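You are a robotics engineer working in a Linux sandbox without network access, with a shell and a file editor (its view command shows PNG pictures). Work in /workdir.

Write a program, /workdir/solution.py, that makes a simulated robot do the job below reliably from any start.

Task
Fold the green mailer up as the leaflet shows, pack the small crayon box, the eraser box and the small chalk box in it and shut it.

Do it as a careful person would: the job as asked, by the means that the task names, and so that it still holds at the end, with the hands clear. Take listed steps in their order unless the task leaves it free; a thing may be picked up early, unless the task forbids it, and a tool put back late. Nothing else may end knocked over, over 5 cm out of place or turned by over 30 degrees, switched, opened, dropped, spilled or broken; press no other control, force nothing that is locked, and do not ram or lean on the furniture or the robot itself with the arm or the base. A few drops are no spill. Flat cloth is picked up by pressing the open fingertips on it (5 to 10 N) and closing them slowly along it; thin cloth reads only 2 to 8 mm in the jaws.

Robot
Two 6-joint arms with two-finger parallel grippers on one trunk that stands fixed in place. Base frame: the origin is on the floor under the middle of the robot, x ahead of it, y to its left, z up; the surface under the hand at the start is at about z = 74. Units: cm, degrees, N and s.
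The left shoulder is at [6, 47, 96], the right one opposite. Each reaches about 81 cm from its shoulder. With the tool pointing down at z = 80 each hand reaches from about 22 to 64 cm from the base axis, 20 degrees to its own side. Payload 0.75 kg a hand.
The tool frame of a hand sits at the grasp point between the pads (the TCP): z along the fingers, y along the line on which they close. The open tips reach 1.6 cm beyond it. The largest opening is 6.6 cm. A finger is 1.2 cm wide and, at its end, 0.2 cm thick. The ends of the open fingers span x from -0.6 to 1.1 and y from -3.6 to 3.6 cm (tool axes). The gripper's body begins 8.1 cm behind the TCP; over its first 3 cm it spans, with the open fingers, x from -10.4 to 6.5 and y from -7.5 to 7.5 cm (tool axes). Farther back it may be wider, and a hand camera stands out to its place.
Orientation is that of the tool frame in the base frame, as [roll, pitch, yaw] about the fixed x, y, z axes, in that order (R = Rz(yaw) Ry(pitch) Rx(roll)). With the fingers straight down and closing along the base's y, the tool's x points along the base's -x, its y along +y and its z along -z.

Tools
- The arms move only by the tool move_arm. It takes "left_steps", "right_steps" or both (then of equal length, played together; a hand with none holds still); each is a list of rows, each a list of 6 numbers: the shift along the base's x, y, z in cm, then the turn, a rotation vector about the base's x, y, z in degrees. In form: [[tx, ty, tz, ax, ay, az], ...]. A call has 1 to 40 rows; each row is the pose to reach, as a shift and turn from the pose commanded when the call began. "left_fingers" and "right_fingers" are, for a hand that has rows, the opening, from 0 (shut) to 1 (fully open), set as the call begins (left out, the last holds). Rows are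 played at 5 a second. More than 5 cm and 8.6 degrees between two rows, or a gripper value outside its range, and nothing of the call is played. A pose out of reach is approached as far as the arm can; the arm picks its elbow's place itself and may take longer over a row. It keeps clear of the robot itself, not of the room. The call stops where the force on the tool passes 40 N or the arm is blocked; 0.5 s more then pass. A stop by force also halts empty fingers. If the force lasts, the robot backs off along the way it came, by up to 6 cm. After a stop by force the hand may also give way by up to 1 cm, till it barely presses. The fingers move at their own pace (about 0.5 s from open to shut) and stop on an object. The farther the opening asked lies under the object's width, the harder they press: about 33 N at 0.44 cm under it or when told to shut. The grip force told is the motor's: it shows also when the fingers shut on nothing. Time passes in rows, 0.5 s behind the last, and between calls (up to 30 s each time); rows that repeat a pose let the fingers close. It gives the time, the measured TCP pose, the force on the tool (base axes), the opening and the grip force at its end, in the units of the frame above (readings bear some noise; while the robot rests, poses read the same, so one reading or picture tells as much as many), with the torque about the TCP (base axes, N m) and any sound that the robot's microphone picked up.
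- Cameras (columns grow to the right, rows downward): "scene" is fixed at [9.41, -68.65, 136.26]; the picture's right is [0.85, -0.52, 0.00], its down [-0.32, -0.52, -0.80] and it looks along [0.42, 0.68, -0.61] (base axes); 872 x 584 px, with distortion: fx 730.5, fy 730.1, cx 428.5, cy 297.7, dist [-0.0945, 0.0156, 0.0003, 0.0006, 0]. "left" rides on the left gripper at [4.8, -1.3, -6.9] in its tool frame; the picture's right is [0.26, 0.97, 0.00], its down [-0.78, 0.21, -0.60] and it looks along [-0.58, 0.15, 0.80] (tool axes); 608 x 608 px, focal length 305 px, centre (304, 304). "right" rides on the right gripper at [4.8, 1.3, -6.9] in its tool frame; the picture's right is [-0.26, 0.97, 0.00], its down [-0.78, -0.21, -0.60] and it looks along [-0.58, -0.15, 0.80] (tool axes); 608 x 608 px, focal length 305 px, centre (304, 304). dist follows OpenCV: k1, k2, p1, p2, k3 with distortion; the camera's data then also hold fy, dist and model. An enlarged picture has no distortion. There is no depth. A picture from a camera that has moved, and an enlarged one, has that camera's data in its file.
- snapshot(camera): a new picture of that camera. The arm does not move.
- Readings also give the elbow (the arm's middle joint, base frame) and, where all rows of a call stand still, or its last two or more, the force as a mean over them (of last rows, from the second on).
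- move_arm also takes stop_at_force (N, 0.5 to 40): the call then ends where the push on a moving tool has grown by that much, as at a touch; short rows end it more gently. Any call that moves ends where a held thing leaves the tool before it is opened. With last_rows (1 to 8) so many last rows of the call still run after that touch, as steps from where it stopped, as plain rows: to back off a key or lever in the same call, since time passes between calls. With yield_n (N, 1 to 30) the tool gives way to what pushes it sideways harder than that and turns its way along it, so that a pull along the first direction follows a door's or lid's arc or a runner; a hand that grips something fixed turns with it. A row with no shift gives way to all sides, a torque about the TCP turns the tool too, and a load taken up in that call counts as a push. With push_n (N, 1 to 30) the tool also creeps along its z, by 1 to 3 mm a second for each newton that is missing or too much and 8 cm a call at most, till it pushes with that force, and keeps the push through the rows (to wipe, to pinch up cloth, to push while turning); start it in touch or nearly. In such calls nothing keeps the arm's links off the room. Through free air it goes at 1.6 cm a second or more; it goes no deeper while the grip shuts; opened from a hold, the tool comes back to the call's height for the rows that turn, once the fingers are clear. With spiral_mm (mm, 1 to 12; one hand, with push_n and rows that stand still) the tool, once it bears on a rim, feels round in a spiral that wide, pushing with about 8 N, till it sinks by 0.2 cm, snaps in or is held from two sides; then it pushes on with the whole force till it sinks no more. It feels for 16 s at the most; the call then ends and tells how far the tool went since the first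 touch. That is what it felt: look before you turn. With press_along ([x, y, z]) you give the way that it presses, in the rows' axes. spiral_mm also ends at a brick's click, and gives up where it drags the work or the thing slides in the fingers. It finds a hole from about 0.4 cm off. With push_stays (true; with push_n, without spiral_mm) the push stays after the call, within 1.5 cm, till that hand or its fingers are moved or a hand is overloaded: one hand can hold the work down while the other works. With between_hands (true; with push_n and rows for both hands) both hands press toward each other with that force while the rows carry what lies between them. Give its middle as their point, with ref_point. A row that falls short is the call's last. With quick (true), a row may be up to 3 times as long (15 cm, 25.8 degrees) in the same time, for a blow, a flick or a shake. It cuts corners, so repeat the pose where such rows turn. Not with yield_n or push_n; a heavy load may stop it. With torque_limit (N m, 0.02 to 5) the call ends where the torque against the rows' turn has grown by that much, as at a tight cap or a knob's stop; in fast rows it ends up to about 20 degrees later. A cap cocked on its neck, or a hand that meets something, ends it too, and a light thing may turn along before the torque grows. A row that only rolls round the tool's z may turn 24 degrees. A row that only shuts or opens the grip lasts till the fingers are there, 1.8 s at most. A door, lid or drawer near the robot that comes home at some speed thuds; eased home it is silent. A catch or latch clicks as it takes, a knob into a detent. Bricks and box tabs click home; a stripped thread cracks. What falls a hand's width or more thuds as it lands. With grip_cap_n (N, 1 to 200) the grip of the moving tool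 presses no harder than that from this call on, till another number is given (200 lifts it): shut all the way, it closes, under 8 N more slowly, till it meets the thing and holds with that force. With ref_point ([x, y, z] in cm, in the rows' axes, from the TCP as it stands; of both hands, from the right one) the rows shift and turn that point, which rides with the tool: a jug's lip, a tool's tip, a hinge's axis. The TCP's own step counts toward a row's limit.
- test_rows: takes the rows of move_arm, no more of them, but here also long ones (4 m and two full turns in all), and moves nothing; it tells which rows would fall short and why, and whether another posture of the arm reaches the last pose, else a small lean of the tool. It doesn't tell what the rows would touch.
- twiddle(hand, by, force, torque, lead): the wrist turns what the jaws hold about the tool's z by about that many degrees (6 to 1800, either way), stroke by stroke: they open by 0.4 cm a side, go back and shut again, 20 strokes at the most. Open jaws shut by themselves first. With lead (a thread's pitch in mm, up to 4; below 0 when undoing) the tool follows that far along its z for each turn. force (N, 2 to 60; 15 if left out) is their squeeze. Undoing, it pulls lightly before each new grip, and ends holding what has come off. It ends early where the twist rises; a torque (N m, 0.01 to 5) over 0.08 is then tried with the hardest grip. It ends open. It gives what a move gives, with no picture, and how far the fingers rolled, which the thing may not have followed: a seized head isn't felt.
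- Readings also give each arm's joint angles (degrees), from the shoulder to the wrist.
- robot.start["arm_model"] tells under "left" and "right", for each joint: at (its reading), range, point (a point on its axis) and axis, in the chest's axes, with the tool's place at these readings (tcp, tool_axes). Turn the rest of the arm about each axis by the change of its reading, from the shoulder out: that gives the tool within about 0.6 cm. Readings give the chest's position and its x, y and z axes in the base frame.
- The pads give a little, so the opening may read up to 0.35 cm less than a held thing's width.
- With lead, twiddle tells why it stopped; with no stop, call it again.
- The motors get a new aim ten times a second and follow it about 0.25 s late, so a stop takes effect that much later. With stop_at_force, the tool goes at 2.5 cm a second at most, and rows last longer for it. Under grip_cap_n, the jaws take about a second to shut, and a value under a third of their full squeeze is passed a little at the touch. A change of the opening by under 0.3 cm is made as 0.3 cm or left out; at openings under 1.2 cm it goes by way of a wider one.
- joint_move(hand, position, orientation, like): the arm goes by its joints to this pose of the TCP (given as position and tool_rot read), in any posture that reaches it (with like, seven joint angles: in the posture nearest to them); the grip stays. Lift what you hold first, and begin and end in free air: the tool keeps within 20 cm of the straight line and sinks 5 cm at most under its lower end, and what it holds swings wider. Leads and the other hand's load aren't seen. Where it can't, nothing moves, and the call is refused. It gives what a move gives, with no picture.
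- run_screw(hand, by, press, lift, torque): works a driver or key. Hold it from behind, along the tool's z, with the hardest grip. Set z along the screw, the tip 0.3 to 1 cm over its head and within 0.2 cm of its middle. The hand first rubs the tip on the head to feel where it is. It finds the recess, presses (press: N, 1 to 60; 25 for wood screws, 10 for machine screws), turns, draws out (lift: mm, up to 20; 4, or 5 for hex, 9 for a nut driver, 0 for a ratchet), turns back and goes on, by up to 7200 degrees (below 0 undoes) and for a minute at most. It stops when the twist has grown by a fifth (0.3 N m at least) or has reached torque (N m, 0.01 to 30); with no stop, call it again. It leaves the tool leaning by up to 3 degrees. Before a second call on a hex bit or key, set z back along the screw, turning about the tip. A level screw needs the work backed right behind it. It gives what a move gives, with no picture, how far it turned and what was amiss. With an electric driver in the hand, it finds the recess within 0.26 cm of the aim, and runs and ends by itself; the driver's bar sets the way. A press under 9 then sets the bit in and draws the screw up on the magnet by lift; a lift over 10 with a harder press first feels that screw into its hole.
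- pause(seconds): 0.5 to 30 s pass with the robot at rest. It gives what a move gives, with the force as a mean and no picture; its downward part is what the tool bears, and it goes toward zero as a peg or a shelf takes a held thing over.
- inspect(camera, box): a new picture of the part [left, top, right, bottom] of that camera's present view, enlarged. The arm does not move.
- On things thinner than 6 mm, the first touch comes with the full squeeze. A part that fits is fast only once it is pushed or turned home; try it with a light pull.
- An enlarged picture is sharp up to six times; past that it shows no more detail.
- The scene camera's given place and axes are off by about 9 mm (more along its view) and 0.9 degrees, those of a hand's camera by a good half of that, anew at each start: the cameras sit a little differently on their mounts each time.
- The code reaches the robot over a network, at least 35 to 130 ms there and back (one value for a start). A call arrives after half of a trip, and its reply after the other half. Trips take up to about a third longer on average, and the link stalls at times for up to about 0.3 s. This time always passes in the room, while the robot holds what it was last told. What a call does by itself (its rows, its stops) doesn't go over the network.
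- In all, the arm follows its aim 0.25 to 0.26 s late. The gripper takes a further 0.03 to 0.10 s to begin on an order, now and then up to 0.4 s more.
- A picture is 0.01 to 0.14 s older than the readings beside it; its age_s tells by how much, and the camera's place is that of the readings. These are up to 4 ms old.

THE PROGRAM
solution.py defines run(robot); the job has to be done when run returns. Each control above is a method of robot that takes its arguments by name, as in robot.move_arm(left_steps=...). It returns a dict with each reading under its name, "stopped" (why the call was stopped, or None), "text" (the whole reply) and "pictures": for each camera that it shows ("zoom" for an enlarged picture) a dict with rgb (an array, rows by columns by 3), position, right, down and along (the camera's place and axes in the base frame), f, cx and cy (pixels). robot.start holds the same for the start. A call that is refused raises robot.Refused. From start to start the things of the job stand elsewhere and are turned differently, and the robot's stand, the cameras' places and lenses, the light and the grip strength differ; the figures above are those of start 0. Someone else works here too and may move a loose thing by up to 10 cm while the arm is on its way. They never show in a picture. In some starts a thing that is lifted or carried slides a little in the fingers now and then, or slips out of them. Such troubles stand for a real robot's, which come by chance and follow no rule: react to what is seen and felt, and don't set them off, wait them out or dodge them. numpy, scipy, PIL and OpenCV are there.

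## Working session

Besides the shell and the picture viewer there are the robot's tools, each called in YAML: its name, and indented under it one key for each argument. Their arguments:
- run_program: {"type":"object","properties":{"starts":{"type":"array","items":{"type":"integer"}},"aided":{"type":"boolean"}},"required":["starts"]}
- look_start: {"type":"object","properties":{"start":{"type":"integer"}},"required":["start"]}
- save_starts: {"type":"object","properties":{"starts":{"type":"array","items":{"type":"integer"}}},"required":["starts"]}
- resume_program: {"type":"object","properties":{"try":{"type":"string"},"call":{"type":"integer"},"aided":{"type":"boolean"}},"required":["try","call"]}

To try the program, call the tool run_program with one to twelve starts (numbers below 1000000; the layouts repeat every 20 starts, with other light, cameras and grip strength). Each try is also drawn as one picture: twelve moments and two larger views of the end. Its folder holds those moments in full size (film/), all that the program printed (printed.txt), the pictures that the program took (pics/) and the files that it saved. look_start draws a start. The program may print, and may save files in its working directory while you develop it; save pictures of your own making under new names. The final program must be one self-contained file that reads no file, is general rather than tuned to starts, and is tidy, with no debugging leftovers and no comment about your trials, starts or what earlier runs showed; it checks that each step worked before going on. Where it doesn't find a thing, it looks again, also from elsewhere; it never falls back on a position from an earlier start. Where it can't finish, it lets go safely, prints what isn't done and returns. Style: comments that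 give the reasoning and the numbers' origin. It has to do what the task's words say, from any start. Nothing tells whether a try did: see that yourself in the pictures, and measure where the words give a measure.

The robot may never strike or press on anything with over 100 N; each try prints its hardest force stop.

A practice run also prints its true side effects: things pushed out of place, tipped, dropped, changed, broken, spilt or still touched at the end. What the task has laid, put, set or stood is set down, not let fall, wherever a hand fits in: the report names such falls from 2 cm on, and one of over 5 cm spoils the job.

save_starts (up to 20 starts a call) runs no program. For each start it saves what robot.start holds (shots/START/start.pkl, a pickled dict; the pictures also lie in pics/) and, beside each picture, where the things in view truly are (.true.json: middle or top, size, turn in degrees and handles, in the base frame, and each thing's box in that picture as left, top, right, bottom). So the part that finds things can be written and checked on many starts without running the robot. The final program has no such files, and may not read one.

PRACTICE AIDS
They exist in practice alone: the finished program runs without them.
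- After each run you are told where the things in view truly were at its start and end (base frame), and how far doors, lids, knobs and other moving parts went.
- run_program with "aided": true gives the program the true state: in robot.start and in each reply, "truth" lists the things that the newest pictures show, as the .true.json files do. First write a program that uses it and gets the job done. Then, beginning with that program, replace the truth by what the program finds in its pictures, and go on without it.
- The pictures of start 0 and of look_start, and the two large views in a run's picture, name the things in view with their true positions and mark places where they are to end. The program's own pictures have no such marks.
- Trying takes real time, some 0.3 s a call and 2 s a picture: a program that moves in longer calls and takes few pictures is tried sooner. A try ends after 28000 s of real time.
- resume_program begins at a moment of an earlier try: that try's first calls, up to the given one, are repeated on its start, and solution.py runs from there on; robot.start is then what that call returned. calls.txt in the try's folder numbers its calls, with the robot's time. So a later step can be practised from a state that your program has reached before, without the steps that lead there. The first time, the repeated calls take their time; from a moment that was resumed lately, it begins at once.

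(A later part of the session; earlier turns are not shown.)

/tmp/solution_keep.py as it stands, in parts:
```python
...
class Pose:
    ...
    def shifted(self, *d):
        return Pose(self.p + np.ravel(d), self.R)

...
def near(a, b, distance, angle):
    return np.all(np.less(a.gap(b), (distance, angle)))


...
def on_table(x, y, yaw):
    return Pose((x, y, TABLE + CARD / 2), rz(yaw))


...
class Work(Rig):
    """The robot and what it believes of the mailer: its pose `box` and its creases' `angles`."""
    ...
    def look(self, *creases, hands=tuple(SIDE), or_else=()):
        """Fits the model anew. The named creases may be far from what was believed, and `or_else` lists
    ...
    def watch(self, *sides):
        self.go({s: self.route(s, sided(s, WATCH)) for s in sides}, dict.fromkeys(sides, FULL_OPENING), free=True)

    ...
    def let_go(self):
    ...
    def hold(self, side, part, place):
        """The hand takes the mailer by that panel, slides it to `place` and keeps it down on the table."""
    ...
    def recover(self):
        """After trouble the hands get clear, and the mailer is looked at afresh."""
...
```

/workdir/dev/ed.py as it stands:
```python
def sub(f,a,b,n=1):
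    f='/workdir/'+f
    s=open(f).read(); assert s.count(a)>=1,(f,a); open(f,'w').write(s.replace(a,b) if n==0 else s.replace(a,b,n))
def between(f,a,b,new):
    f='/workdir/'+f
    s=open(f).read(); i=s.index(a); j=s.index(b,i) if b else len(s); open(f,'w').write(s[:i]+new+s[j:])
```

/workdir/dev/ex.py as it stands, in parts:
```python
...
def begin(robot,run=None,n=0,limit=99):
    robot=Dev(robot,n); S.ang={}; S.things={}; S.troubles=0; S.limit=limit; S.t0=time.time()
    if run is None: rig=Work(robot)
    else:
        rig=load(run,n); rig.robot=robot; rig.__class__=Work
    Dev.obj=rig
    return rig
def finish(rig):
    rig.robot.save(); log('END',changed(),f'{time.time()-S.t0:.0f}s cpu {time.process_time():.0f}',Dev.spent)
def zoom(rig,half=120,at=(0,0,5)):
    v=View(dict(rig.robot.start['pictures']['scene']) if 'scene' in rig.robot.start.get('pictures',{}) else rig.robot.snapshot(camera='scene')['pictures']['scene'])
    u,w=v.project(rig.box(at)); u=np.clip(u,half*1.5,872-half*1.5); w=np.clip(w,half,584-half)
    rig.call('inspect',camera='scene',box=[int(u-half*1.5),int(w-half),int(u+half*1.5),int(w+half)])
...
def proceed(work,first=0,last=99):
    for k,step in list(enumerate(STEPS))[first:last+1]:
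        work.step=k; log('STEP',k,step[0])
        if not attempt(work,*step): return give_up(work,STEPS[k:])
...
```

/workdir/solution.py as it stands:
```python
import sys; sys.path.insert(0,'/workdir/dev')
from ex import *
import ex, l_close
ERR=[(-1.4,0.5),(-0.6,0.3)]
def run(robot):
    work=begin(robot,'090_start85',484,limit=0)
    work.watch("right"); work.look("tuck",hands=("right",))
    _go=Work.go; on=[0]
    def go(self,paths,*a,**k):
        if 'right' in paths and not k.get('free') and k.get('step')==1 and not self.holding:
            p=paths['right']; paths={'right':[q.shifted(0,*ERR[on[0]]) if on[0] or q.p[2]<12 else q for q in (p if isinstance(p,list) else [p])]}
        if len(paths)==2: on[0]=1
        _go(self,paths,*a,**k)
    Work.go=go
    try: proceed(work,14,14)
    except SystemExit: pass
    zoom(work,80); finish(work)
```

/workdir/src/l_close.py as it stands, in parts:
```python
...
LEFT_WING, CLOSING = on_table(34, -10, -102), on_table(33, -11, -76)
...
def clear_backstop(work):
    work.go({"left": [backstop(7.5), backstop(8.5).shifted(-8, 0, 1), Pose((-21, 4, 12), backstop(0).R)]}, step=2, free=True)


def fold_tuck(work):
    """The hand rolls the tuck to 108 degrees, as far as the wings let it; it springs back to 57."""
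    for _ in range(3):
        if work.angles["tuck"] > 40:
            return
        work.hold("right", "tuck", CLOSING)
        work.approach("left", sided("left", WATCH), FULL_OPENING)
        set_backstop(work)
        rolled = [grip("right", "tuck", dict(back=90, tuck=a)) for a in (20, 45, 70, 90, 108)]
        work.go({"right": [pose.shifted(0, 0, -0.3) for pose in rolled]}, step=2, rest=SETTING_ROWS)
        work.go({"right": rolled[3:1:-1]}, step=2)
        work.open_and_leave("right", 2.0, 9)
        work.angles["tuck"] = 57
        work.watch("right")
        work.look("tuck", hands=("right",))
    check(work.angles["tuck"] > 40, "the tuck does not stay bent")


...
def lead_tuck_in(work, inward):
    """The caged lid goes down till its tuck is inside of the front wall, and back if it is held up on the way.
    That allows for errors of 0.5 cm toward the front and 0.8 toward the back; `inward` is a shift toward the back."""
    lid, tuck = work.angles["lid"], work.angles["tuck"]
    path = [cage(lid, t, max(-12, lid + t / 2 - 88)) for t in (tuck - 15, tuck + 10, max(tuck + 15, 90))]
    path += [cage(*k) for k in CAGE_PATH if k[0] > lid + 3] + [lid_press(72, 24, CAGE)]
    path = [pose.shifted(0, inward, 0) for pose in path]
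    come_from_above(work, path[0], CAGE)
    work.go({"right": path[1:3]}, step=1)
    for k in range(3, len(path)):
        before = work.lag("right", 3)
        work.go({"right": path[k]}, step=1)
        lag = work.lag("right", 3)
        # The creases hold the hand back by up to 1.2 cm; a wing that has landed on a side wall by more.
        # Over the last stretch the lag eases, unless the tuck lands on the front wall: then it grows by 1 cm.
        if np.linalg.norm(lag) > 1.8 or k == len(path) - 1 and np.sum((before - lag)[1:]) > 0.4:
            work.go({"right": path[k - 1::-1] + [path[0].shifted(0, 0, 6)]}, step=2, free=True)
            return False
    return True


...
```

```bash
cd /workdir; cat > dev/h_cage.py <<'EOF'
import sys; sys.path.insert(0,'/workdir/dev')
from ex import *
import ex, l_close
ERR=[(0,0),(0,0)]
def run(robot):
    work=begin(robot,'090_start85',484,limit=0)
    work.watch("right"); work.look("tuck",hands=("right",))
    _go=Work.go; on=[0]; keep=l_close.CAGE_PATH
    l_close.CAGE_PATH=((5, 105, -12), (18, 110, -6), (33, 111, 4), (41, 111, 10), (48, 110, 16), (55, 108, 22), (62, 105, 28))
    def go(self,paths,*a,**k):
        if 'right' in paths and not k.get('free') and k.get('step')==1 and not self.holding:
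            p=paths['right']; paths={'right':[q.shifted(0,*ERR[on[0]]) for q in (p if isinstance(p,list) else [p])]}
        if len(paths)==2: on[0]=1; l_close.CAGE_PATH=keep
        _go(self,paths,*a,**k)
    Work.go=go
    try: proceed(work,14,14)
    except SystemExit: pass
    zoom(work,80); finish(work)
EOF
sed 's/^ERR=.*/ERR=[(-0.85,0.5),(-0.6,0.3)]/' dev/h_cage.py > solution.py
```

```text
(no output)
```

resume_program:
  try: "090_start85"
  call: 484
  aided: true

```text
start 85: the program ran to its end; ended at 1142 s after 76 calls; force stops 0; side effects: none; picture: runs/099_start85/film.png
truly, at the start (base frame, cm): green mailer middle [39.0, -13.7, 74.1], turned -60.0 degrees; small crayon box middle [53.8, 33.5, 75.2], turned -33.0 degrees; green mailer inside top [39.3, -13.5, 74.3], turned -60.0 degrees; eraser box middle [48.7, 26.5, 75.2], turned -33.0 degrees; small chalk box middle [44.0, 20.1, 75.2], turned -33.0 degrees; green mailer front wall middle [32.1, -17.7, 74.1], turned to 0.0 degrees (shut 90.0, open 0.0); green mailer left outer wall middle [32.8, -3.1, 74.1], turned to -0.0 degrees (shut 90.0, open 0.0); green mailer left front ear middle [26.5, -8.0, 74.1], turned to -0.0 degrees (shut 90.0, open 0.0); green mailer left wall top middle [31.1, -0.3, 74.1], turned to -0.0 degrees (shut 90.0, open 0.0); green mailer back wall middle [45.9, -9.6, 74.1], turned to -0.0 degrees (shut 90.0, open 0.0); green mailer left back ear middle [40.1, 0.0, 74.1], turned to 0.0 degrees (shut 90.0, open 0.0); green mailer left inner wall middle [29.5, 2.4, 74.1], turned to -0.0 degrees (shut 90.0, open 0.0); supply tray middle [48.7, 26.5, 74.5], turned -36.0 degrees; green mailer right front ear middle [37.8, -27.4, 74.1],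 turned to -0.0 degrees (shut 90.0, open 0.0); green mailer right outer wall middle [45.2, -24.2, 74.1], turned to -0.0 degrees (shut 90.0, open 0.0); green mailer lid middle [52.7, -5.6, 74.1], turned to -0.0 degrees (shut 90.0, open 0.0)
truly, at the end (base frame, cm): green mailer middle [34.3, -9.8, 74.1], turned -66.0 degrees; small crayon box middle [34.6, -9.4, 75.1], turned 24.0 degrees; eraser box middle [36.9, -14.5, 75.1], turned 25.0 degrees; small chalk box middle [32.9, -4.8, 75.1], turned 23.0 degrees; green mailer left lid wing middle [31.2, -2.3, 82.3], turned to 91.3 degrees (shut 90.0, open 0.0); green mailer right lid wing middle [37.7, -17.1, 82.3], turned to 93.1 degrees (shut 90.0, open 0.0); green mailer right wall top middle [37.9, -18.1, 79.9], turned to 93.4 degrees (shut 90.0, open 0.0); green mailer left wall top middle [30.7, -1.6, 79.9], turned to 93.7 degrees (shut 90.0, open 0.0); green mailer right outer wall middle [38.1, -18.4, 77.1], turned to 89.5 degrees (shut 90.0, open 0.0); green mailer left outer wall middle [30.5, -1.3, 77.1], turned to 89.5 degrees (shut 90.0, open 0.0); green mailer left front ear middle [28.0, -2.7, 76.9], turned to 89.4 degrees (shut 90.0, open 0.0); green mailer right inner wall middle [37.8, -17.7, 77.1], turned to 85.8 degrees (shut 90.0, open 0.0); green mailer left inner wall middle [30.8, -1.9, 77.1], turned to 85.6 degrees (shut 90.0, open 0.0); green mailer right front ear middle [35.3, -19.2, 76.9], turned to 89.4 degrees (shut 90.0, open 0.0); green mailer tuck flap middle [30.9, -11.3, 85.9], turned to 80.4 degrees (shut 90.0, open 0.0); green mailer lid middle [35.9, -9.1, 83.7], turned to 42.3 degrees (shut 90.0, open 0.0)
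truly, parts that move: green mailer front wall turns from 90 (shut) to 0 (open) degrees: 0 at the start, 0 to 90.8 on the way, 90.1 at the end; green mailer left outer wall turns from 90 (shut) to 0 (open) degrees: -0 at the start, -0 to 89.5 on the way, 89.5 at the end; green mailer left front ear turns from 90 (shut) to 0 (open) degrees: -0 at the start, -0 to 89.5 on the way, 89.4 at the end; green mailer left wall top turns from 90 (shut) to 0 (open) degrees: -0 at the start, -0 to 93.8 on the way, 93.7 at the end; green mailer back wall turns from 90 (shut) to 0 (open) degrees: -0 at the start, -0 to 91.3 on the way, 89.9 at the end; green mailer left back ear turns from 90 (shut) to 0 (open) degrees: 0 at the start, 0 to 89.5 on the way, 89.5 at the end; green mailer left inner wall turns from 90 (shut) to 0 (open) degrees: -0 at the start, -0 to 85.6 on the way, 85.6 at the end; green mailer right front ear turns from 90 (shut) to 0 (open) degrees: -0 at the start, -0 to 89.4 on the way, 89.4 at the end
Trouble at 'shut the lid': the lid does not stay shut
```

```bash
cd /workdir; dev/lg 150
```

```text
099_start85
[485] watch:103 front=90 back=90 tuck=58 earBL=89 outerL=90 topL=94 innerL=86 wingL=91 innerR=86 wingR=93 mailer(34.0,-10.4,74.1,-72,0)
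[487] LOOK run:7 2 379 0.91 moved [0.2 -0.6] 0 off [-0.55 -0.31] 0.3 {'tuck': (59, 58), 'topL': (83, 94), 'innerL': (93, 86)}
[487] STEP 14 shut the lid
[488] come_from_above:104 earFL=89
[489] lead_tuck_in:132 r e[0.1 0 -0.3] F[-3 6 2] w4.3 lid=3 tuck=80
[490] lead_tuck_in:135 r e[0 0.1 -0.1] F[-4 5 4] w4.32 lid=7 tuck=94
[491] lead_tuck_in:135 r e[0 0.3 0.2] F[-3 5 5] w4.36 lid=16 tuck=98
[492] lead_tuck_in:135 r e[0 0.3 0.1] F[-3 2 4] w4.12 lid=31 tuck=102
[493] lead_tuck_in:135 r e[0 0.3 0] F[-2 4 2] w4.2 lid=39
[494] lead_tuck_in:135 r e[0 0.2 -0.1] F[-3 4 3] w4.2 lid=46
[495] lead_tuck_in:135 r e[0 0.2 -0.3] F[-3 2 0] w4.18 lid=54
[496] lead_tuck_in:135 r e[0 0.1 -0.3] F[-2 2 1] w4.16 lid=61 tuck=96
[497] lead_tuck_in:135 r e[-0.1 -0.2 -0.5] F[3 -5 4] w4.12 lid=73 tuck=86
[498] press_lid_home:147 r e[-0.1 0.2 -0.4] F[2 -3 3] w4.92 lid=77 tuck=60
[499] press_lid_home:149 r e[0 0.4 -0.1] F[3 -3 7] w5.78 lid=85 tuck=53
[500] press_lid_home:154 r e[0 0.4 0.4] F[2 -3 16] w5.7 tuck=44
[500] press 0.23
[501] press_lid_home:159 lid=51 tuck=48 mailer(33.6,-10.6,74.1,-70,0)
[502] clear_backstop:60 topR=94
[503] watch:103 outerR=90
[507] LOOK shut_lid:179 3 728 0.96 [695, 694, 696, 695] moved [0 -0.6] 1 off [-0.71 -0.31] -0.5 {'lid': (50, 51), 'tuck': (48, 48), 'topL': (83, 94), 
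[509] set_backstop:56 l e[0 -0.1 -0.1] F[6 4 -4] w0.0 
[511] curl_tuck:116 r e[0.1 0.1 0] F[3 -3 0] w0.0 
[512] curl_tuck:116 r e[0 -0.1 0] F[0 1 3] w0.0 tuck=63
[513] curl_tuck:116 r e[-0.1 -0.2 0] F[0 0 2] w0.0 tuck=86
[514] curl_tuck:116 r e[-0.1 -0.3 -0.1] F[0 -2 1] w0.0 tuck=107
[515] curl_tuck:116 r e[-0.2 -0.2 0] F[3 -5 2] w0.0 lid=47 tuck=131 mailer(33.7,-10.4,74.5,-70,4)
[516] curl_tuck:117 r e[-0.2 0 0] F[2 -4 2] w0.0 
[517] curl_tuck:118 tuck=77 mailer(34.0,-10.4,74.1,-70,0)
[520] LOOK curl_tuck:121 2 376 0.81 moved [-0.1 0.4] 0 off [-0.61 -0.3] -0.2 {'lid': (46, 48), 'tuck': (77, 77), 'topL': (82, 94), 'innerL': (93, 86),
[522] lead_tuck_in:132 r e[0.1 0 0.1] F[-3 3 0] w4.32 
[523] lead_tuck_in:135 r e[0 -0.3 0] F[-2 0 1] w4.36 lid=61 tuck=107
[524] lead_tuck_in:135 r e[-0.1 -0.2 0.1] F[-1 -1 2] w4.34 lid=67
[525] lead_tuck_in:135 r e[0.1 0.2 0.1] F[3 -3 1] w4.3 tuck=103
[526] lead_tuck_in:140 lid=45 tuck=77
[527] clear_backstop:60 mailer(33.9,-10.1,74.1,-68,0)
[532] LOOK shut_lid:179 3 688 0.87 [582, 584, 582, 581] moved [-0.4 0] 1 off [-0.71 -0.26] -0.8 {'lid': (44, 45), 'tuck': (78, 77), 'earFL': (82, 89),
[533] set_backstop:55
[534] set_backstop:56 l e[0 0 -0.1] F[6 3 -3] w0.0 
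[536] curl_tuck:116 r e[0 0.1 0] F[2 -4 0] w0.0 earFR=89
[537] curl_tuck:116 r e[-0.1 0 0.1] F[-3 4 -1] w0.0 
[538] curl_tuck:116 r e[-0.1 -0.1 0] F[-2 3 -1] w0.0 tuck=87
[539] curl_tuck:116 r e[-0.1 -0.2 -0.1] F[0 0 3] w0.0 tuck=111
[540] curl_tuck:116 r e[-0.2 -0.3 0] F[2 -5 2] w0.0 tuck=134 mailer(33.9,-10.0,74.4,-69,3)
[541] curl_tuck:117 r e[-0.2 -0.1 0] F[2 -5 2] w0.0 
[542] curl_tuck:118 tuck=80 mailer(34.2,-10.0,74.1,-68,0)
[545] LOOK curl_tuck:121 2 314 0.67 moved [0.1 -0.1] 4 off [-1.08 -0.47] 3.3 {'lid': (41, 44), 'tuck': (78, 80), 'earFL': (81, 89), 'topL': (82, 94), 
[547] lead_tuck_in:132 r e[0.1 0 0] F[-2 5 -1] w4.3 
[548] lead_tuck_in:135 r e[0 -0.1 0] F[-2 2 1] w4.32 lid=54 tuck=102
[549] lead_tuck_in:135 r e[0 -0.2 0] F[-2 1 -1] w4.32 lid=60
[550] lead_tuck_in:135 r e[0 -0.2 0.1] F[-1 1 0] w4.32 lid=66 tuck=106
[551] lead_tuck_in:135 r e[0 0.3 0.2] F[2 -3 2] w4.32 
[552] lead_tuck_in:140 lid=42 tuck=80 mailer(34.3,-9.8,74.1,-66,0)
[558] LOOK shut_lid:179 3 658 0.81 [501, 497, 499, 498] moved [-0.1 0.6] -2 off [-0.7 -0.28] -0.6 {'lid': (41, 42), 'tuck': (81, 80), 'earFL': (80, 89
[558] TROUBLE the lid does not stay shut
[560] END 284s cpu 9 {'move_arm': array([56 , 198.69]), 'snapshot': array([16 , 65.81]), 'pause': array([3 , 9.75]), 'inspect': array([1 , 1.71])}
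```

```bash
cd /workdir; cat > /tmp/e.py <<'EOF'
from ed import *
sub('src/l_close.py','''        before = work.lag("right", 3)
        work.go({"right": path[k]}, step=1)
        lag = work.lag("right", 3)
        # The creases hold the hand back by up to 1.2 cm; a wing that has landed on a side wall by more.
        # Over the last stretch the lag eases, unless the tuck lands on the front wall: then it grows by 1 cm.
        if np.linalg.norm(lag) > 1.8 or k == len(path) - 1 and np.sum((before - lag)[1:]) > 0.4:
''','''        work.go({"right": path[k]}, step=1)
        # The creases hold the hand back by up to 1.2 cm, and by 0.8 at the end; what has landed on a wall by more.
        if np.linalg.norm(work.lag("right", 3)) > (1.8 if k < len(path) - 1 else 1.2):
''')
EOF
dev/py /tmp/e.py; cat solution.py | grep ^ERR
```

```text
ERR=[(-0.85,0.5),(-0.6,0.3)]
```

resume_program:
  try: "090_start85"
  call: 484
  aided: true

```text
start 85: the program ran to its end; ended at 1086 s after 54 calls; force stops 0; side effects: none; picture: runs/100_start85/film.png
truly, at the start (base frame, cm): green mailer middle [39.0, -13.7, 74.1], turned -60.0 degrees; small crayon box middle [53.8, 33.5, 75.2], turned -33.0 degrees; green mailer inside top [39.3, -13.5, 74.3], turned -60.0 degrees; eraser box middle [48.7, 26.5, 75.2], turned -33.0 degrees; small chalk box middle [44.0, 20.1, 75.2], turned -33.0 degrees; green mailer front wall middle [32.1, -17.7, 74.1], turned to 0.0 degrees (shut 90.0, open 0.0); green mailer left outer wall middle [32.8, -3.1, 74.1], turned to -0.0 degrees (shut 90.0, open 0.0); green mailer left front ear middle [26.5, -8.0, 74.1], turned to -0.0 degrees (shut 90.0, open 0.0); green mailer left wall top middle [31.1, -0.3, 74.1],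 turned to -0.0 degrees (shut 90.0, open 0.0); green mailer back wall middle [45.9, -9.6, 74.1], turned to -0.0 degrees (shut 90.0, open 0.0); green mailer left back ear middle [40.1, 0.0, 74.1], turned to 0.0 degrees (shut 90.0, open 0.0); green mailer left inner wall middle [29.5, 2.4, 74.1], turned to -0.0 degrees (shut 90.0, open 0.0); supply tray middle [48.7, 26.5, 74.5], turned -36.0 degrees; green mailer right front ear middle [37.8, -27.4, 74.1], turned to -0.0 degrees (shut 90.0, open 0.0); green mailer right outer wall middle [45.2, -24.2, 74.1], turned to -0.0 degrees (shut 90.0, open 0.0); green mailer lid middle [52.7, -5.6, 74.1], turned to -0.0 degrees (shut 90.0, open 0.0)
truly, at the end (base frame, cm): green mailer middle [34.0, -10.1, 74.1], turned -70.0 degrees; green mailer left wall top middle [31.0, -1.7, 79.9], turned to 93.7 degrees (shut 90.0, open 0.0); green mailer right wall top middle [37.1, -18.6, 79.9], turned to 93.5 degrees (shut 90.0, open 0.0); green mailer left outer wall middle [30.9, -1.3, 77.1], turned to 89.5 degrees (shut 90.0, open 0.0); green mailer right outer wall middle [37.2, -18.9, 77.1], turned to 89.5 degrees (shut 90.0, open 0.0); green mailer left inner wall middle [31.1, -2.0, 77.1], turned to 85.5 degrees (shut 90.0, open 0.0); green mailer left lid wing middle [31.4, -2.4, 77.6], turned to 91.3 degrees (shut 90.0, open 0.0); green mailer left front ear middle [28.2, -2.7, 76.9], turned to 89.4 degrees (shut 90.0, open 0.0); green mailer right inner wall middle [37.0, -18.3, 77.1], turned to 85.8 degrees (shut 90.0, open 0.0); green mailer right front ear middle [34.3, -19.6, 76.9], turned to 89.4 degrees (shut 90.0, open 0.0); green mailer right lid wing middle [36.9, -17.7, 77.6], turned to 93.2 degrees (shut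 90.0, open 0.0); green mailer lid middle [34.1, -10.1, 79.7], turned to 91.4 degrees (shut 90.0, open 0.0); green mailer back wall middle [38.8, -8.4, 77.1], turned to 91.2 degrees (shut 90.0, open 0.0); green mailer tuck flap middle [29.4, -11.8, 76.9], turned to 88.1 degrees (shut 90.0, open 0.0); green mailer front wall middle [29.1, -11.9, 77.0], turned to 89.3 degrees (shut 90.0, open 0.0); day cup middle [46.0, -52.4, 75.5], turned -90.0 degrees
truly, parts that move: green mailer front wall turns from 90 (shut) to 0 (open) degrees: 0 at the start, 0 to 90.9 on the way, 89.3 at the end; green mailer left outer wall turns from 90 (shut) to 0 (open) degrees: -0 at the start, -0 to 89.5 on the way, 89.5 at the end; green mailer left front ear turns from 90 (shut) to 0 (open) degrees: -0 at the start, -0 to 89.5 on the way, 89.4 at the end; green mailer left wall top turns from 90 (shut) to 0 (open) degrees: -0 at the start, -0 to 93.8 on the way, 93.7 at the end; green mailer back wall turns from 90 (shut) to 0 (open) degrees: -0 at the start, -0 to 91.3 on the way, 91.2 at the end; green mailer left back ear turns from 90 (shut) to 0 (open) degrees: 0 at the start, 0 to 89.5 on the way, 89.5 at the end; green mailer left inner wall turns from 90 (shut) to 0 (open) degrees: -0 at the start, -0 to 85.5 on the way, 85.5 at the end; green mailer right front ear turns from 90 (shut) to 0 (open) degrees: -0 at the start, -0 to 89.5 on the way, 89.4 at the end
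```

```bash
cd /workdir; dev/lg 150 | tail -42
```

```text
100_start85
[485] watch:103 front=90 back=90 tuck=58 earBL=89 outerL=90 topL=94 innerL=86 wingL=91 innerR=86 wingR=93 mailer(34.0,-10.4,74.1,-72,0)
[487] LOOK run:7 2 379 0.91 moved [0.2 -0.6] 0 off [-0.55 -0.31] 0.3 {'tuck': (59, 58), 'topL': (83, 94), 'innerL': (93, 86)}
[487] STEP 14 shut the lid
[488] come_from_above:104 earFL=89
[489] lead_tuck_in:132 r e[0.1 0.1 -0.3] F[-3 6 3] w4.3 lid=3 tuck=81
[490] lead_tuck_in:134 r e[0.1 0.2 -0.2] F[-3 5 4] w4.32 lid=7 tuck=95
[491] lead_tuck_in:134 r e[0.1 0.3 0.1] F[-3 5 5] w4.36 lid=16 tuck=99
[492] lead_tuck_in:134 r e[0.1 0.3 0] F[-3 2 4] w4.28 lid=31
[493] lead_tuck_in:134 r e[0 0.2 -0.1] F[-1 2 1] w4.32 lid=40
[494] lead_tuck_in:134 r e[0 0.1 -0.2] F[-2 2 3] w4.32 lid=47
[495] lead_tuck_in:134 r e[0 0.1 -0.3] F[-2 1 0] w4.36 lid=54
[496] lead_tuck_in:134 r e[0 0.1 -0.3] F[-2 2 2] w4.32 lid=61 tuck=95
[497] lead_tuck_in:134 r e[-0.1 -0.2 -0.5] F[2 -5 2] w4.32 lid=72 tuck=86
[498] press_lid_home:144 r e[-0.1 0.2 -0.4] F[1 -2 3] w4.76 lid=77 tuck=60
[499] press_lid_home:146 r e[0 0.4 -0.1] F[3 -3 7] w5.74 lid=85 tuck=53
[500] press_lid_home:151 r e[0 0.5 0.4] F[1 -1 16] w5.64 tuck=44
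[500] press 0.20
[501] press_lid_home:156 lid=51 tuck=47
[502] clear_backstop:60 topR=94
[503] watch:103 outerR=90
[507] LOOK shut_lid:176 3 722 0.94 [677, 677, 677, 677] moved [0 -0.3] 0 off [-0.68 -0.33] -0.5 {'lid': (50, 51), 'tuck': (48, 47), 'topL': (83, 94), 
[509] set_backstop:56 l e[0 -0.1 -0.1] F[7 4 -3] w0.0 
[511] curl_tuck:116 r e[0.1 0.2 0] F[3 -3 0] w0.0 
[512] curl_tuck:116 r e[0 -0.1 0] F[0 0 2] w0.0 tuck=64 earFR=90
[513] curl_tuck:116 r e[-0.1 -0.2 0] F[0 0 2] w0.0 tuck=86
[514] curl_tuck:116 r e[-0.2 -0.3 -0.1] F[-1 -2 3] w0.0 tuck=107
[515] curl_tuck:116 r e[-0.2 -0.2 -0.1] F[3 -5 2] w0.0 lid=47 tuck=131 mailer(34.0,-10.2,74.4,-71,3)
[516] curl_tuck:117 r e[-0.2 -0.1 0] F[2 -4 2] w0.0 
[517] curl_tuck:118 tuck=77 mailer(34.2,-10.2,74.1,-71,0)
[520] LOOK curl_tuck:121 2 383 0.80 moved [-0.1 0.5] 1 off [-0.63 -0.36] 0.2 {'lid': (47, 49), 'tuck': (73, 77), 'topL': (82, 94), 'innerL': (93, 86),
[522] lead_tuck_in:132 r e[0.1 0.1 0.1] F[-3 4 0] w4.32 lid=50
[523] lead_tuck_in:134 r e[0 -0.2 0] F[-3 0 -1] w4.36 lid=61 tuck=108
[524] lead_tuck_in:134 r e[-0.1 -0.2 0] F[-1 0 2] w4.34 lid=67
[525] lead_tuck_in:134 r e[0.1 0.2 0] F[3 -4 1] w4.3 lid=70 tuck=103
[526] press_lid_home:144 r e[0.1 0.4 0.3] F[3 -3 2] w4.82 lid=73
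[527] press_lid_home:146 r e[0.2 0.5 0.3] F[3 -3 3] w5.82 lid=83 tuck=96
[528] press_lid_home:151 r e[0.2 0.4 0.2] F[-1 1 4] w5.82 lid=91 tuck=89
[529] press_lid_home:151 r e[0.1 0.4 0.4] F[0 0 8] w5.78 
[529] press -0.30
[536] LOOK shut_lid:176 3 1008 0.99 [993, 1002, 1002, 1002] moved [-0.2 -0.1] 0 off [-0.62 -0.32] -0.4 {'lid': (86, 91), 'tuck': (83, 88), 'topL': (81
[538] END 241s cpu 6 {'move_arm': array([40 , 210.23]), 'snapshot': array([11 , 14.01]), 'pause': array([2 , 9.69]), 'inspect': array([1 , 1.21])}
```

```bash
cd /workdir; sed 's/^ERR=.*/ERR=[(0.7,-0.2),(0.4,0.0)]/; /l_close.CAGE_PATH=((5/d' dev/h_cage.py > solution.py
```

```text
(no output)
```

resume_program:
  try: "090_start85"
  call: 484
  aided: true

```text
start 85: the program ran to its end; ended at 1014 s after 25 calls; force stops 0; side effects: none; picture: runs/101_start85/film.png
truly, at the start (base frame, cm): green mailer middle [39.0, -13.7, 74.1], turned -60.0 degrees; small crayon box middle [53.8, 33.5, 75.2], turned -33.0 degrees; green mailer inside top [39.3, -13.5, 74.3], turned -60.0 degrees; eraser box middle [48.7, 26.5, 75.2], turned -33.0 degrees; small chalk box middle [44.0, 20.1, 75.2], turned -33.0 degrees; green mailer front wall middle [32.1, -17.7, 74.1], turned to 0.0 degrees (shut 90.0, open 0.0); green mailer left outer wall middle [32.8, -3.1, 74.1], turned to -0.0 degrees (shut 90.0, open 0.0); green mailer left front ear middle [26.5, -8.0, 74.1], turned to -0.0 degrees (shut 90.0, open 0.0); green mailer left wall top middle [31.1, -0.3, 74.1], turned to -0.0 degrees (shut 90.0, open 0.0); green mailer back wall middle [45.9, -9.6, 74.1], turned to -0.0 degrees (shut 90.0, open 0.0); green mailer left back ear middle [40.1, 0.0, 74.1], turned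 to 0.0 degrees (shut 90.0, open 0.0); green mailer left inner wall middle [29.5, 2.4, 74.1], turned to -0.0 degrees (shut 90.0, open 0.0); supply tray middle [48.7, 26.5, 74.5], turned -36.0 degrees; green mailer right front ear middle [37.8, -27.4, 74.1], turned to -0.0 degrees (shut 90.0, open 0.0); green mailer right outer wall middle [45.2, -24.2, 74.1], turned to -0.0 degrees (shut 90.0, open 0.0); green mailer lid middle [52.7, -5.6, 74.1], turned to -0.0 degrees (shut 90.0, open 0.0)
truly, at the end (base frame, cm): green mailer middle [34.0, -10.4, 74.1], turned -71.0 degrees; green mailer right wall top middle [36.9, -19.0, 79.9], turned to 93.4 degrees (shut 90.0, open 0.0); green mailer left wall top middle [31.1, -1.9, 79.9], turned to 93.6 degrees (shut 90.0, open 0.0); green mailer right outer wall middle [37.0, -19.3, 77.1], turned to 89.5 degrees (shut 90.0, open 0.0); green mailer left outer wall middle [31.0, -1.6, 77.1], turned to 89.5 degrees (shut 90.0, open 0.0); green mailer right inner wall middle [36.8, -18.6, 77.1], turned to 85.8 degrees (shut 90.0, open 0.0); green mailer right front ear middle [34.1, -19.9, 76.9], turned to 89.4 degrees (shut 90.0, open 0.0); green mailer right lid wing middle [36.7, -18.1, 77.6], turned to 93.2 degrees (shut 90.0, open 0.0); green mailer left inner wall middle [31.3, -2.2, 77.1], turned to 85.6 degrees (shut 90.0, open 0.0); green mailer left lid wing middle [31.5, -2.7, 77.6], turned to 91.4 degrees (shut 90.0, open 0.0); green mailer left front ear middle [28.4, -2.8, 76.9], turned to 89.4 degrees (shut 90.0, open 0.0); green mailer lid middle [34.0, -10.4, 79.7], turned to 91.3 degrees (shut 90.0, open 0.0); green mailer tuck flap middle [29.4, -12.0, 76.9], turned to 88.2 degrees (shut 90.0, open 0.0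); green mailer front wall middle [29.1, -12.1, 77.0], turned to 89.2 degrees (shut 90.0, open 0.0); green mailer back wall middle [38.8, -8.8, 77.1], turned to 91.3 degrees (shut 90.0, open 0.0); day cup middle [46.0, -52.4, 75.5], turned -90.0 degrees
truly, parts that move: green mailer front wall turns from 90 (shut) to 0 (open) degrees: 0 at the start, 0 to 89.8 on the way, 89.2 at the end; green mailer left outer wall turns from 90 (shut) to 0 (open) degrees: -0 at the start, -0 to 89.5 on the way, 89.5 at the end; green mailer left front ear turns from 90 (shut) to 0 (open) degrees: -0 at the start, -0 to 89.4 on the way, 89.4 at the end; green mailer left wall top turns from 90 (shut) to 0 (open) degrees: -0 at the start, -0 to 93.8 on the way, 93.6 at the end; green mailer back wall turns from 90 (shut) to 0 (open) degrees: -0 at the start, -0 to 91.3 on the way, 91.3 at the end; green mailer left back ear turns from 90 (shut) to 0 (open) degrees: 0 at the start, 0 to 89.5 on the way, 89.5 at the end; green mailer left inner wall turns from 90 (shut) to 0 (open) degrees: -0 at the start, -0 to 85.6 on the way, 85.6 at the end; green mailer right front ear turns from 90 (shut) to 0 (open) degrees: -0 at the start, -0 to 89.4 on the way, 89.4 at the end
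```

```bash
cd /workdir; dev/lg 150 | tail -42
```

```text
101_start85
[485] watch:103 front=90 back=90 tuck=58 earBL=89 outerL=90 topL=94 innerL=86 wingL=91 innerR=86 wingR=93 mailer(34.0,-10.4,74.1,-72,0)
[487] LOOK run:7 2 371 0.91 moved [0.2 -0.6] 0 off [-0.54 -0.3] 0.1 {'tuck': (59, 58), 'topL': (83, 94), 'innerL': (93, 86)}
[487] STEP 14 shut the lid
[488] come_from_above:104 earFL=89
[489] lead_tuck_in:132 r e[0.1 0.2 -0.1] F[-3 6 5] w4.32 tuck=90
[490] lead_tuck_in:134 r e[0.1 0.2 0] F[-2 4 6] w4.32 lid=8 tuck=115
[491] lead_tuck_in:134 r e[0 0.2 -0.3] F[-4 5 3] w4.32 tuck=123
[492] lead_tuck_in:134 r e[0 0.4 -0.1] F[-3 3 4] w4.32 lid=21 tuck=127
[493] lead_tuck_in:134 r e[0 0.4 -0.1] F[-2 3 4] w4.36 lid=29
[494] lead_tuck_in:134 r e[0 0.3 -0.1] F[-3 4 4] w4.36 lid=37 tuck=129
[495] lead_tuck_in:134 r e[-0.1 0.3 -0.2] F[-2 1 3] w4.36 lid=46
[496] lead_tuck_in:134 r e[-0.1 0.3 0] F[-1 2 4] w4.36 lid=52
[497] lead_tuck_in:134 r e[-0.1 0.4 -0.3] F[3 -3 6] w4.28 lid=70
[498] press_lid_home:144 r e[-0.1 0.7 0.1] F[4 -6 12] w4.88 lid=73 tuck=121
[499] press_lid_home:146 r e[0 0.8 0] F[2 -3 11] w5.74 lid=91 tuck=88
[500] press_lid_home:151 r e[-0.1 0.8 0.6] F[0 0 20] w5.64 
[500] press -0.27
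[502] clear_backstop:60 topR=93
[503] watch:103 outerR=90
[507] LOOK shut_lid:176 3 987 0.99 [966, 977, 977, 980] moved [-0.1 -0.1] 0 off [-0.66 -0.28] -0.8 {'lid': (86, 91), 'tuck': (83, 88), 'topL': (82, 94
[509] END earFR=89 97s cpu 3 {'move_arm': array([17 , 81.84]), 'snapshot': array([6 , 7.84]), 'pause': array([1 , 3.38]), 'inspect': array([1 , 1.06])
```

```bash
cd /workdir; cat > /tmp/e.py <<'EOF'
from ed import *
sub('src/l_close.py','''        if work.angles["tuck"] > 40:
            return
''','''        if work.angles["tuck"] > 40 and near(work.box, CLOSING, 2, 9):
            return
''')
EOF
dev/py /tmp/e.py
cat > solution.py <<'EOF'
import sys; sys.path.insert(0,'/workdir/dev')
from ex import *
def run(robot):
    work=begin(robot,'090_start85',484,limit=1)
    work.watch("right"); work.look("tuck",hands=("right",))
    clear_backstop(work); work.watch("left")
    GRIPS["tuck"][1]["tuck"]=58
    work.hold("right","tuck",on_table(29.5,-14.5,-72))
    work.let_go(); GRIPS["tuck"][1]["tuck"]=0
    work.recover()
    try: proceed(work,14,14)
    except SystemExit: pass
    zoom(work,80); finish(work)
EOF
```

```text
(no output)
```

resume_program:
  try: "090_start85"
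  call: 484
  aided: true

```text
start 85: the program ran to its end; ended at 1395 s after 176 calls; force stops 0; side effects: none; picture: runs/102_start85/film.png
truly, at the start (base frame, cm): green mailer middle [39.0, -13.7, 74.1], turned -60.0 degrees; small crayon box middle [53.8, 33.5, 75.2], turned -33.0 degrees; green mailer inside top [39.3, -13.5, 74.3], turned -60.0 degrees; eraser box middle [48.7, 26.5, 75.2], turned -33.0 degrees; small chalk box middle [44.0, 20.1, 75.2], turned -33.0 degrees; green mailer front wall middle [32.1, -17.7, 74.1], turned to 0.0 degrees (shut 90.0, open 0.0); green mailer left outer wall middle [32.8, -3.1, 74.1], turned to -0.0 degrees (shut 90.0, open 0.0); green mailer left front ear middle [26.5, -8.0, 74.1], turned to -0.0 degrees (shut 90.0, open 0.0); green mailer left wall top middle [31.1, -0.3, 74.1], turned to -0.0 degrees (shut 90.0, open 0.0); green mailer back wall middle [45.9, -9.6, 74.1], turned to -0.0 degrees (shut 90.0, open 0.0); green mailer left back ear middle [40.1, 0.0, 74.1], turned to 0.0 degrees (shut 90.0, open 0.0); green mailer left inner wall middle [29.5, 2.4, 74.1], turned to -0.0 degrees (shut 90.0, open 0.0); supply tray middle [48.7, 26.5, 74.5], turned -36.0 degrees; green mailer right front ear middle [37.8, -27.4, 74.1], turned to -0.0 degrees (shut 90.0, open 0.0); green mailer right outer wall middle [45.2, -24.2, 74.1], turned to -0.0 degrees (shut 90.0, open 0.0); green mailer lid middle [52.7, -5.6, 74.1], turned to -0.0 degrees (shut 90.0, open 0.0)
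truly, at the end (base frame, cm): green mailer middle [30.7, -11.1, 74.1], turned -69.0 degrees; green mailer right wall top middle [34.0, -19.5, 79.9], turned to 93.3 degrees (shut 90.0, open 0.0); green mailer left wall top middle [27.4, -2.7, 79.9], turned to 93.5 degrees (shut 90.0, open 0.0); green mailer right lid wing middle [33.5, -18.7, 78.7], turned to 93.4 degrees (shut 90.0, open 0.0); green mailer right outer wall middle [34.1, -19.8, 77.1], turned to 89.5 degrees (shut 90.0, open 0.0); green mailer left lid wing middle [27.6, -3.5, 78.7], turned to 91.1 degrees (shut 90.0, open 0.0); green mailer left outer wall middle [27.3, -2.4, 77.1], turned to 89.5 degrees (shut 90.0, open 0.0); green mailer right inner wall middle [33.8, -19.2, 77.1], turned to 86.0 degrees (shut 90.0, open 0.0); green mailer right front ear middle [31.2, -20.6, 76.9], turned to 89.4 degrees (shut 90.0, open 0.0); green mailer left inner wall middle [27.6, -3.0, 77.1], turned to 85.8 degrees (shut 90.0, open 0.0); green mailer left front ear middle [24.7, -3.8, 76.9], turned to 89.4 degrees (shut 90.0, open 0.0); green mailer lid middle [30.9, -11.0, 80.8], turned to 80.6 degrees (shut 90.0, open 0.0); green mailer tuck flap middle [26.3, -12.8, 79.1], turned to 97.2 degrees (shut 90.0, open 0.0); green mailer front wall middle [25.9, -13.0, 77.0], turned to 89.6 degrees (shut 90.0, open 0.0); green mailer back wall middle [35.5, -9.2, 77.1], turned to 89.7 degrees (shut 90.0, open 0.0); day cup middle [46.0, -52.4, 75.5], turned -90.0 degrees
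truly, parts that move: green mailer front wall turns from 90 (shut) to 0 (open) degrees: 0 at the start, 0 to 89.9 on the way, 89.6 at the end; green mailer left outer wall turns from 90 (shut) to 0 (open) degrees: -0 at the start, -0 to 89.5 on the way, 89.5 at the end; green mailer left front ear turns from 90 (shut) to 0 (open) degrees: -0 at the start, -0 to 89.4 on the way, 89.4 at the end; green mailer left wall top turns from 90 (shut) to 0 (open) degrees: -0 at the start, -0 to 93.8 on the way, 93.5 at the end; green mailer back wall turns from 90 (shut) to 0 (open) degrees: -0 at the start, -0 to 91.3 on the way, 89.7 at the end; green mailer left back ear turns from 90 (shut) to 0 (open) degrees: 0 at the start, 0 to 89.5 on the way, 89.4 at the end; green mailer left inner wall turns from 90 (shut) to 0 (open) degrees: -0 at the start, -0 to 85.8 on the way, 85.8 at the end; green mailer right front ear turns from 90 (shut) to 0 (open) degrees: -0 at the start, -0 to 89.4 on the way, 89.4 at the end
Trouble at 'shut the lid': the lid does not stay shut
Trouble at 'shut the lid': the lid does not stay shut
```

```bash
cd /workdir; dev/lg 150 | tail -62
```

```text
[547] LOOK fold_tuck:77 2 426 0.89 moved [-0.1 0.3] 5 off [-0.71 -0.23] -0.9 {'earFL': (78, 89), 'topL': (72, 94), 'innerL': (95, 86), 'innerR': (97, 
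[551] LOOK hold:129 3 479 0.84 moved [0 0] 0 off [-0.71 -0.18] -0.7 {'front': (92, 90), 'back': (92, 90), 'earFL': (78, 89), 'earBL': (79, 89), 'topL'
[553] shut_on_card:113 r e[0 0 0] F[1 1 2] w0.18 tuck=56
[554] hold:135 r e[0 0.1 0.4] F[-1 -3 3] w0.2 lid=-3 tuck=4
[555] hold:142 r e[-0.4 -0.3 0.1] F[-1 -3 3] w0.2 lid=-6 tuck=12 mailer(30.3,-11.7,74.8,-73,7)
[556] fold_tuck:69 tuck=18 mailer(29.3,-9.8,76.4,-76,15)
[558] LOOK fold_tuck:69 2 253 0.58 moved [-0.2 -2.3] -1 off [0.6 -1.65] -0.2 {'tuck': (2, 18), 'earFL': (77, 89), 'earBL': (79, 89), 'topL': (71, 94),
[560] set_backstop:56 l e[-0.2 0.4 -0.2] F[7 4 -4] w0.0 
[562] fold_tuck:72 r e[-0.4 -0.1 0.3] F[0 -4 6] w0.2 lid=6 tuck=101 mailer(30.7,-11.1,74.1,-68,0)
[563] fold_tuck:73 r e[-0.3 -0.1 0] F[0 -1 -2] w0.2 tuck=64
[564] open_and_leave:108 r e[0 0.1 0] F[1 -1 -1] w2.0 lid=1 tuck=59
[568] LOOK fold_tuck:77 2 412 0.82 moved [-0.1 0.3] 7 off [-0.66 -0.14] -0.5 {'earFL': (78, 89), 'topL': (71, 94), 'innerL': (96, 86), 'innerR': (97, 
[570] lead_tuck_in:132 r e[0.2 0.1 0.2] F[-3 5 2] w4.32 tuck=79
[571] lead_tuck_in:134 r e[0.2 0.2 0.5] F[-1 5 3] w4.32 lid=7 tuck=97
[572] lead_tuck_in:134 r e[0.1 0.1 0.5] F[-2 4 3] w4.32 lid=14 tuck=107
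[573] lead_tuck_in:134 r e[0.1 0.3 0.6] F[-2 3 5] w4.28 lid=23 tuck=113
[574] lead_tuck_in:134 r e[0.1 0.3 0.8] F[-2 3 2] w4.24 lid=31
[575] lead_tuck_in:134 r e[0 0.2 0.5] F[-1 2 3] w4.22 lid=39 tuck=117
[576] lead_tuck_in:134 r e[0 0.1 0.4] F[-1 2 2] w4.2 lid=46
[577] lead_tuck_in:134 r e[-0.1 0 0.2] F[1 -1 8] w4.26 lid=54
[578] lead_tuck_in:134 r e[-0.1 0.2 0.3] F[3 -3 5] w4.26 lid=66 tuck=112
[579] press_lid_home:144 r e[-0.1 0.3 0.3] F[1 -1 4] w4.78 lid=74 tuck=102
[580] press_lid_home:146 r e[0 0.6 0.8] F[3 -4 10] w5.72 lid=79 tuck=99
[581] press_lid_home:151 r e[0 0.7 1.4] F[2 -1 23] w5.62 
[581] press 0.71
[588] LOOK shut_lid:176 3 915 0.99 [900, 900, 900, 905] moved [0.1 0] 0 off [-0.68 -0.21] -0.5 {'lid': (80, 80), 'tuck': (88, 98), 'topL': (71, 94), '
[590] set_backstop:56 l e[0 -0.1 -0.1] F[6 3 -3] w0.0 
[591] come_from_above:104
[592] press_lid_home:144 r e[0 0.1 0] F[1 0 2] w4.78 
[593] press_lid_home:146 r e[0 0.5 0.8] F[4 -5 11] w5.7 
[594] press_lid_home:151 r e[0 0.6 1.4] F[3 -3 23] w5.6 
[594] press 0.73
[601] LOOK shut_lid:176 3 919 0.99 [903, 902, 902, 909] moved [0 0] 0 off [-0.67 -0.17] -0.5 {'lid': (80, 80), 'tuck': (87, 97), 'topL': (71, 94), 'in
[603] set_backstop:56 l e[-0.1 -0.1 -0.1] F[6 3 -3] w0.0 
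[605] press_lid_home:144 r e[-0.1 0 0] F[0 1 2] w4.78 
[606] press_lid_home:146 r e[-0.1 0.4 0.8] F[4 -5 11] w5.7 
[607] press_lid_home:151 r e[-0.1 0.5 1.5] F[4 -4 23] w5.6 
[607] press 0.77
[614] LOOK shut_lid:176 3 930 0.99 [921, 921, 921, 921] moved [0 0] 0 off [-0.7 -0.2] -0.4 {'lid': (80, 81), 'tuck': (88, 97), 'topL': (70, 94), 'inne
[614] TROUBLE the lid does not stay shut
[615] LOOK recover:165 1 262 0.97 moved [0.1 0.1] 0 off [-0.61 -0.26] -0.5 {'front': (88, 90), 'back': (91, 90), 'lid': (79, 81), 'tuck': (88, 97), 't
[619] LOOK recover:167 3 916 0.98 moved [-0.1 -0.1] 0 off [-0.71 -0.21] -0.4 {'front': (89, 90), 'back': (90, 90), 'lid': (80, 81), 'tuck': (87, 97), 
[621] set_backstop:56 l e[-0.1 -0.1 -0.1] F[6 3 -4] w0.0 
[623] press_lid_home:144 r e[-0.1 0.1 0] F[-1 0 2] w4.78 
[624] press_lid_home:146 r e[0 0.5 0.8] F[3 -5 11] w5.7 
[625] press_lid_home:151 r e[-0.1 0.6 1.4] F[3 -4 21] w5.62 
[625] press 0.74
[632] LOOK shut_lid:176 3 907 0.99 [898, 898, 898, 841] moved [0 -0.1] 0 off [-0.66 -0.21] -0.3 {'lid': (80, 80), 'tuck': (88, 97), 'topL': (66, 94), 
[634] set_backstop:56 l e[0 -0.1 0] F[4 2 -3] w0.0 
[636] press_lid_home:144 r e[0 0.1 0] F[0 0 2] w4.78 
[637] press_lid_home:146 r e[0 0.5 0.8] F[4 -5 12] w5.68 
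[638] press_lid_home:151 r e[-0.1 0.6 1.5] F[3 -3 23] w5.6 
[638] press 0.77
[645] LOOK shut_lid:176 3 917 0.99 [908, 909, 909, 678] moved [0 0] 0 off [-0.68 -0.2] -0.2 {'lid': (80, 81), 'tuck': (88, 97), 'topL': (66, 94), 'inn
[647] set_backstop:56 l e[0 -0.1 0] F[6 3 -2] w0.0 
[649] press_lid_home:144 r e[0 0 -0.1] F[0 0 1] w4.78 
[650] press_lid_home:146 r e[0 0.5 0.8] F[3 -4 11] w5.68 
[651] press_lid_home:151 r e[0 0.5 1.5] F[4 -4 22] w5.6 
[651] press 0.79
[658] LOOK shut_lid:176 3 912 0.98 [898, 898, 898, 764] moved [0 0] 0 off [-0.69 -0.21] -0.1 {'lid': (80, 81), 'tuck': (88, 97), 'topL': (66, 94), 'in
[658] TROUBLE the lid does not stay shut
[660] END 730s cpu 24 {'move_arm': array([116 , 619.4]), 'snapshot': array([53 , 62.51]), 'pause': array([6 , 23.95]), 'inspect': array([1 , 1.12])}
```

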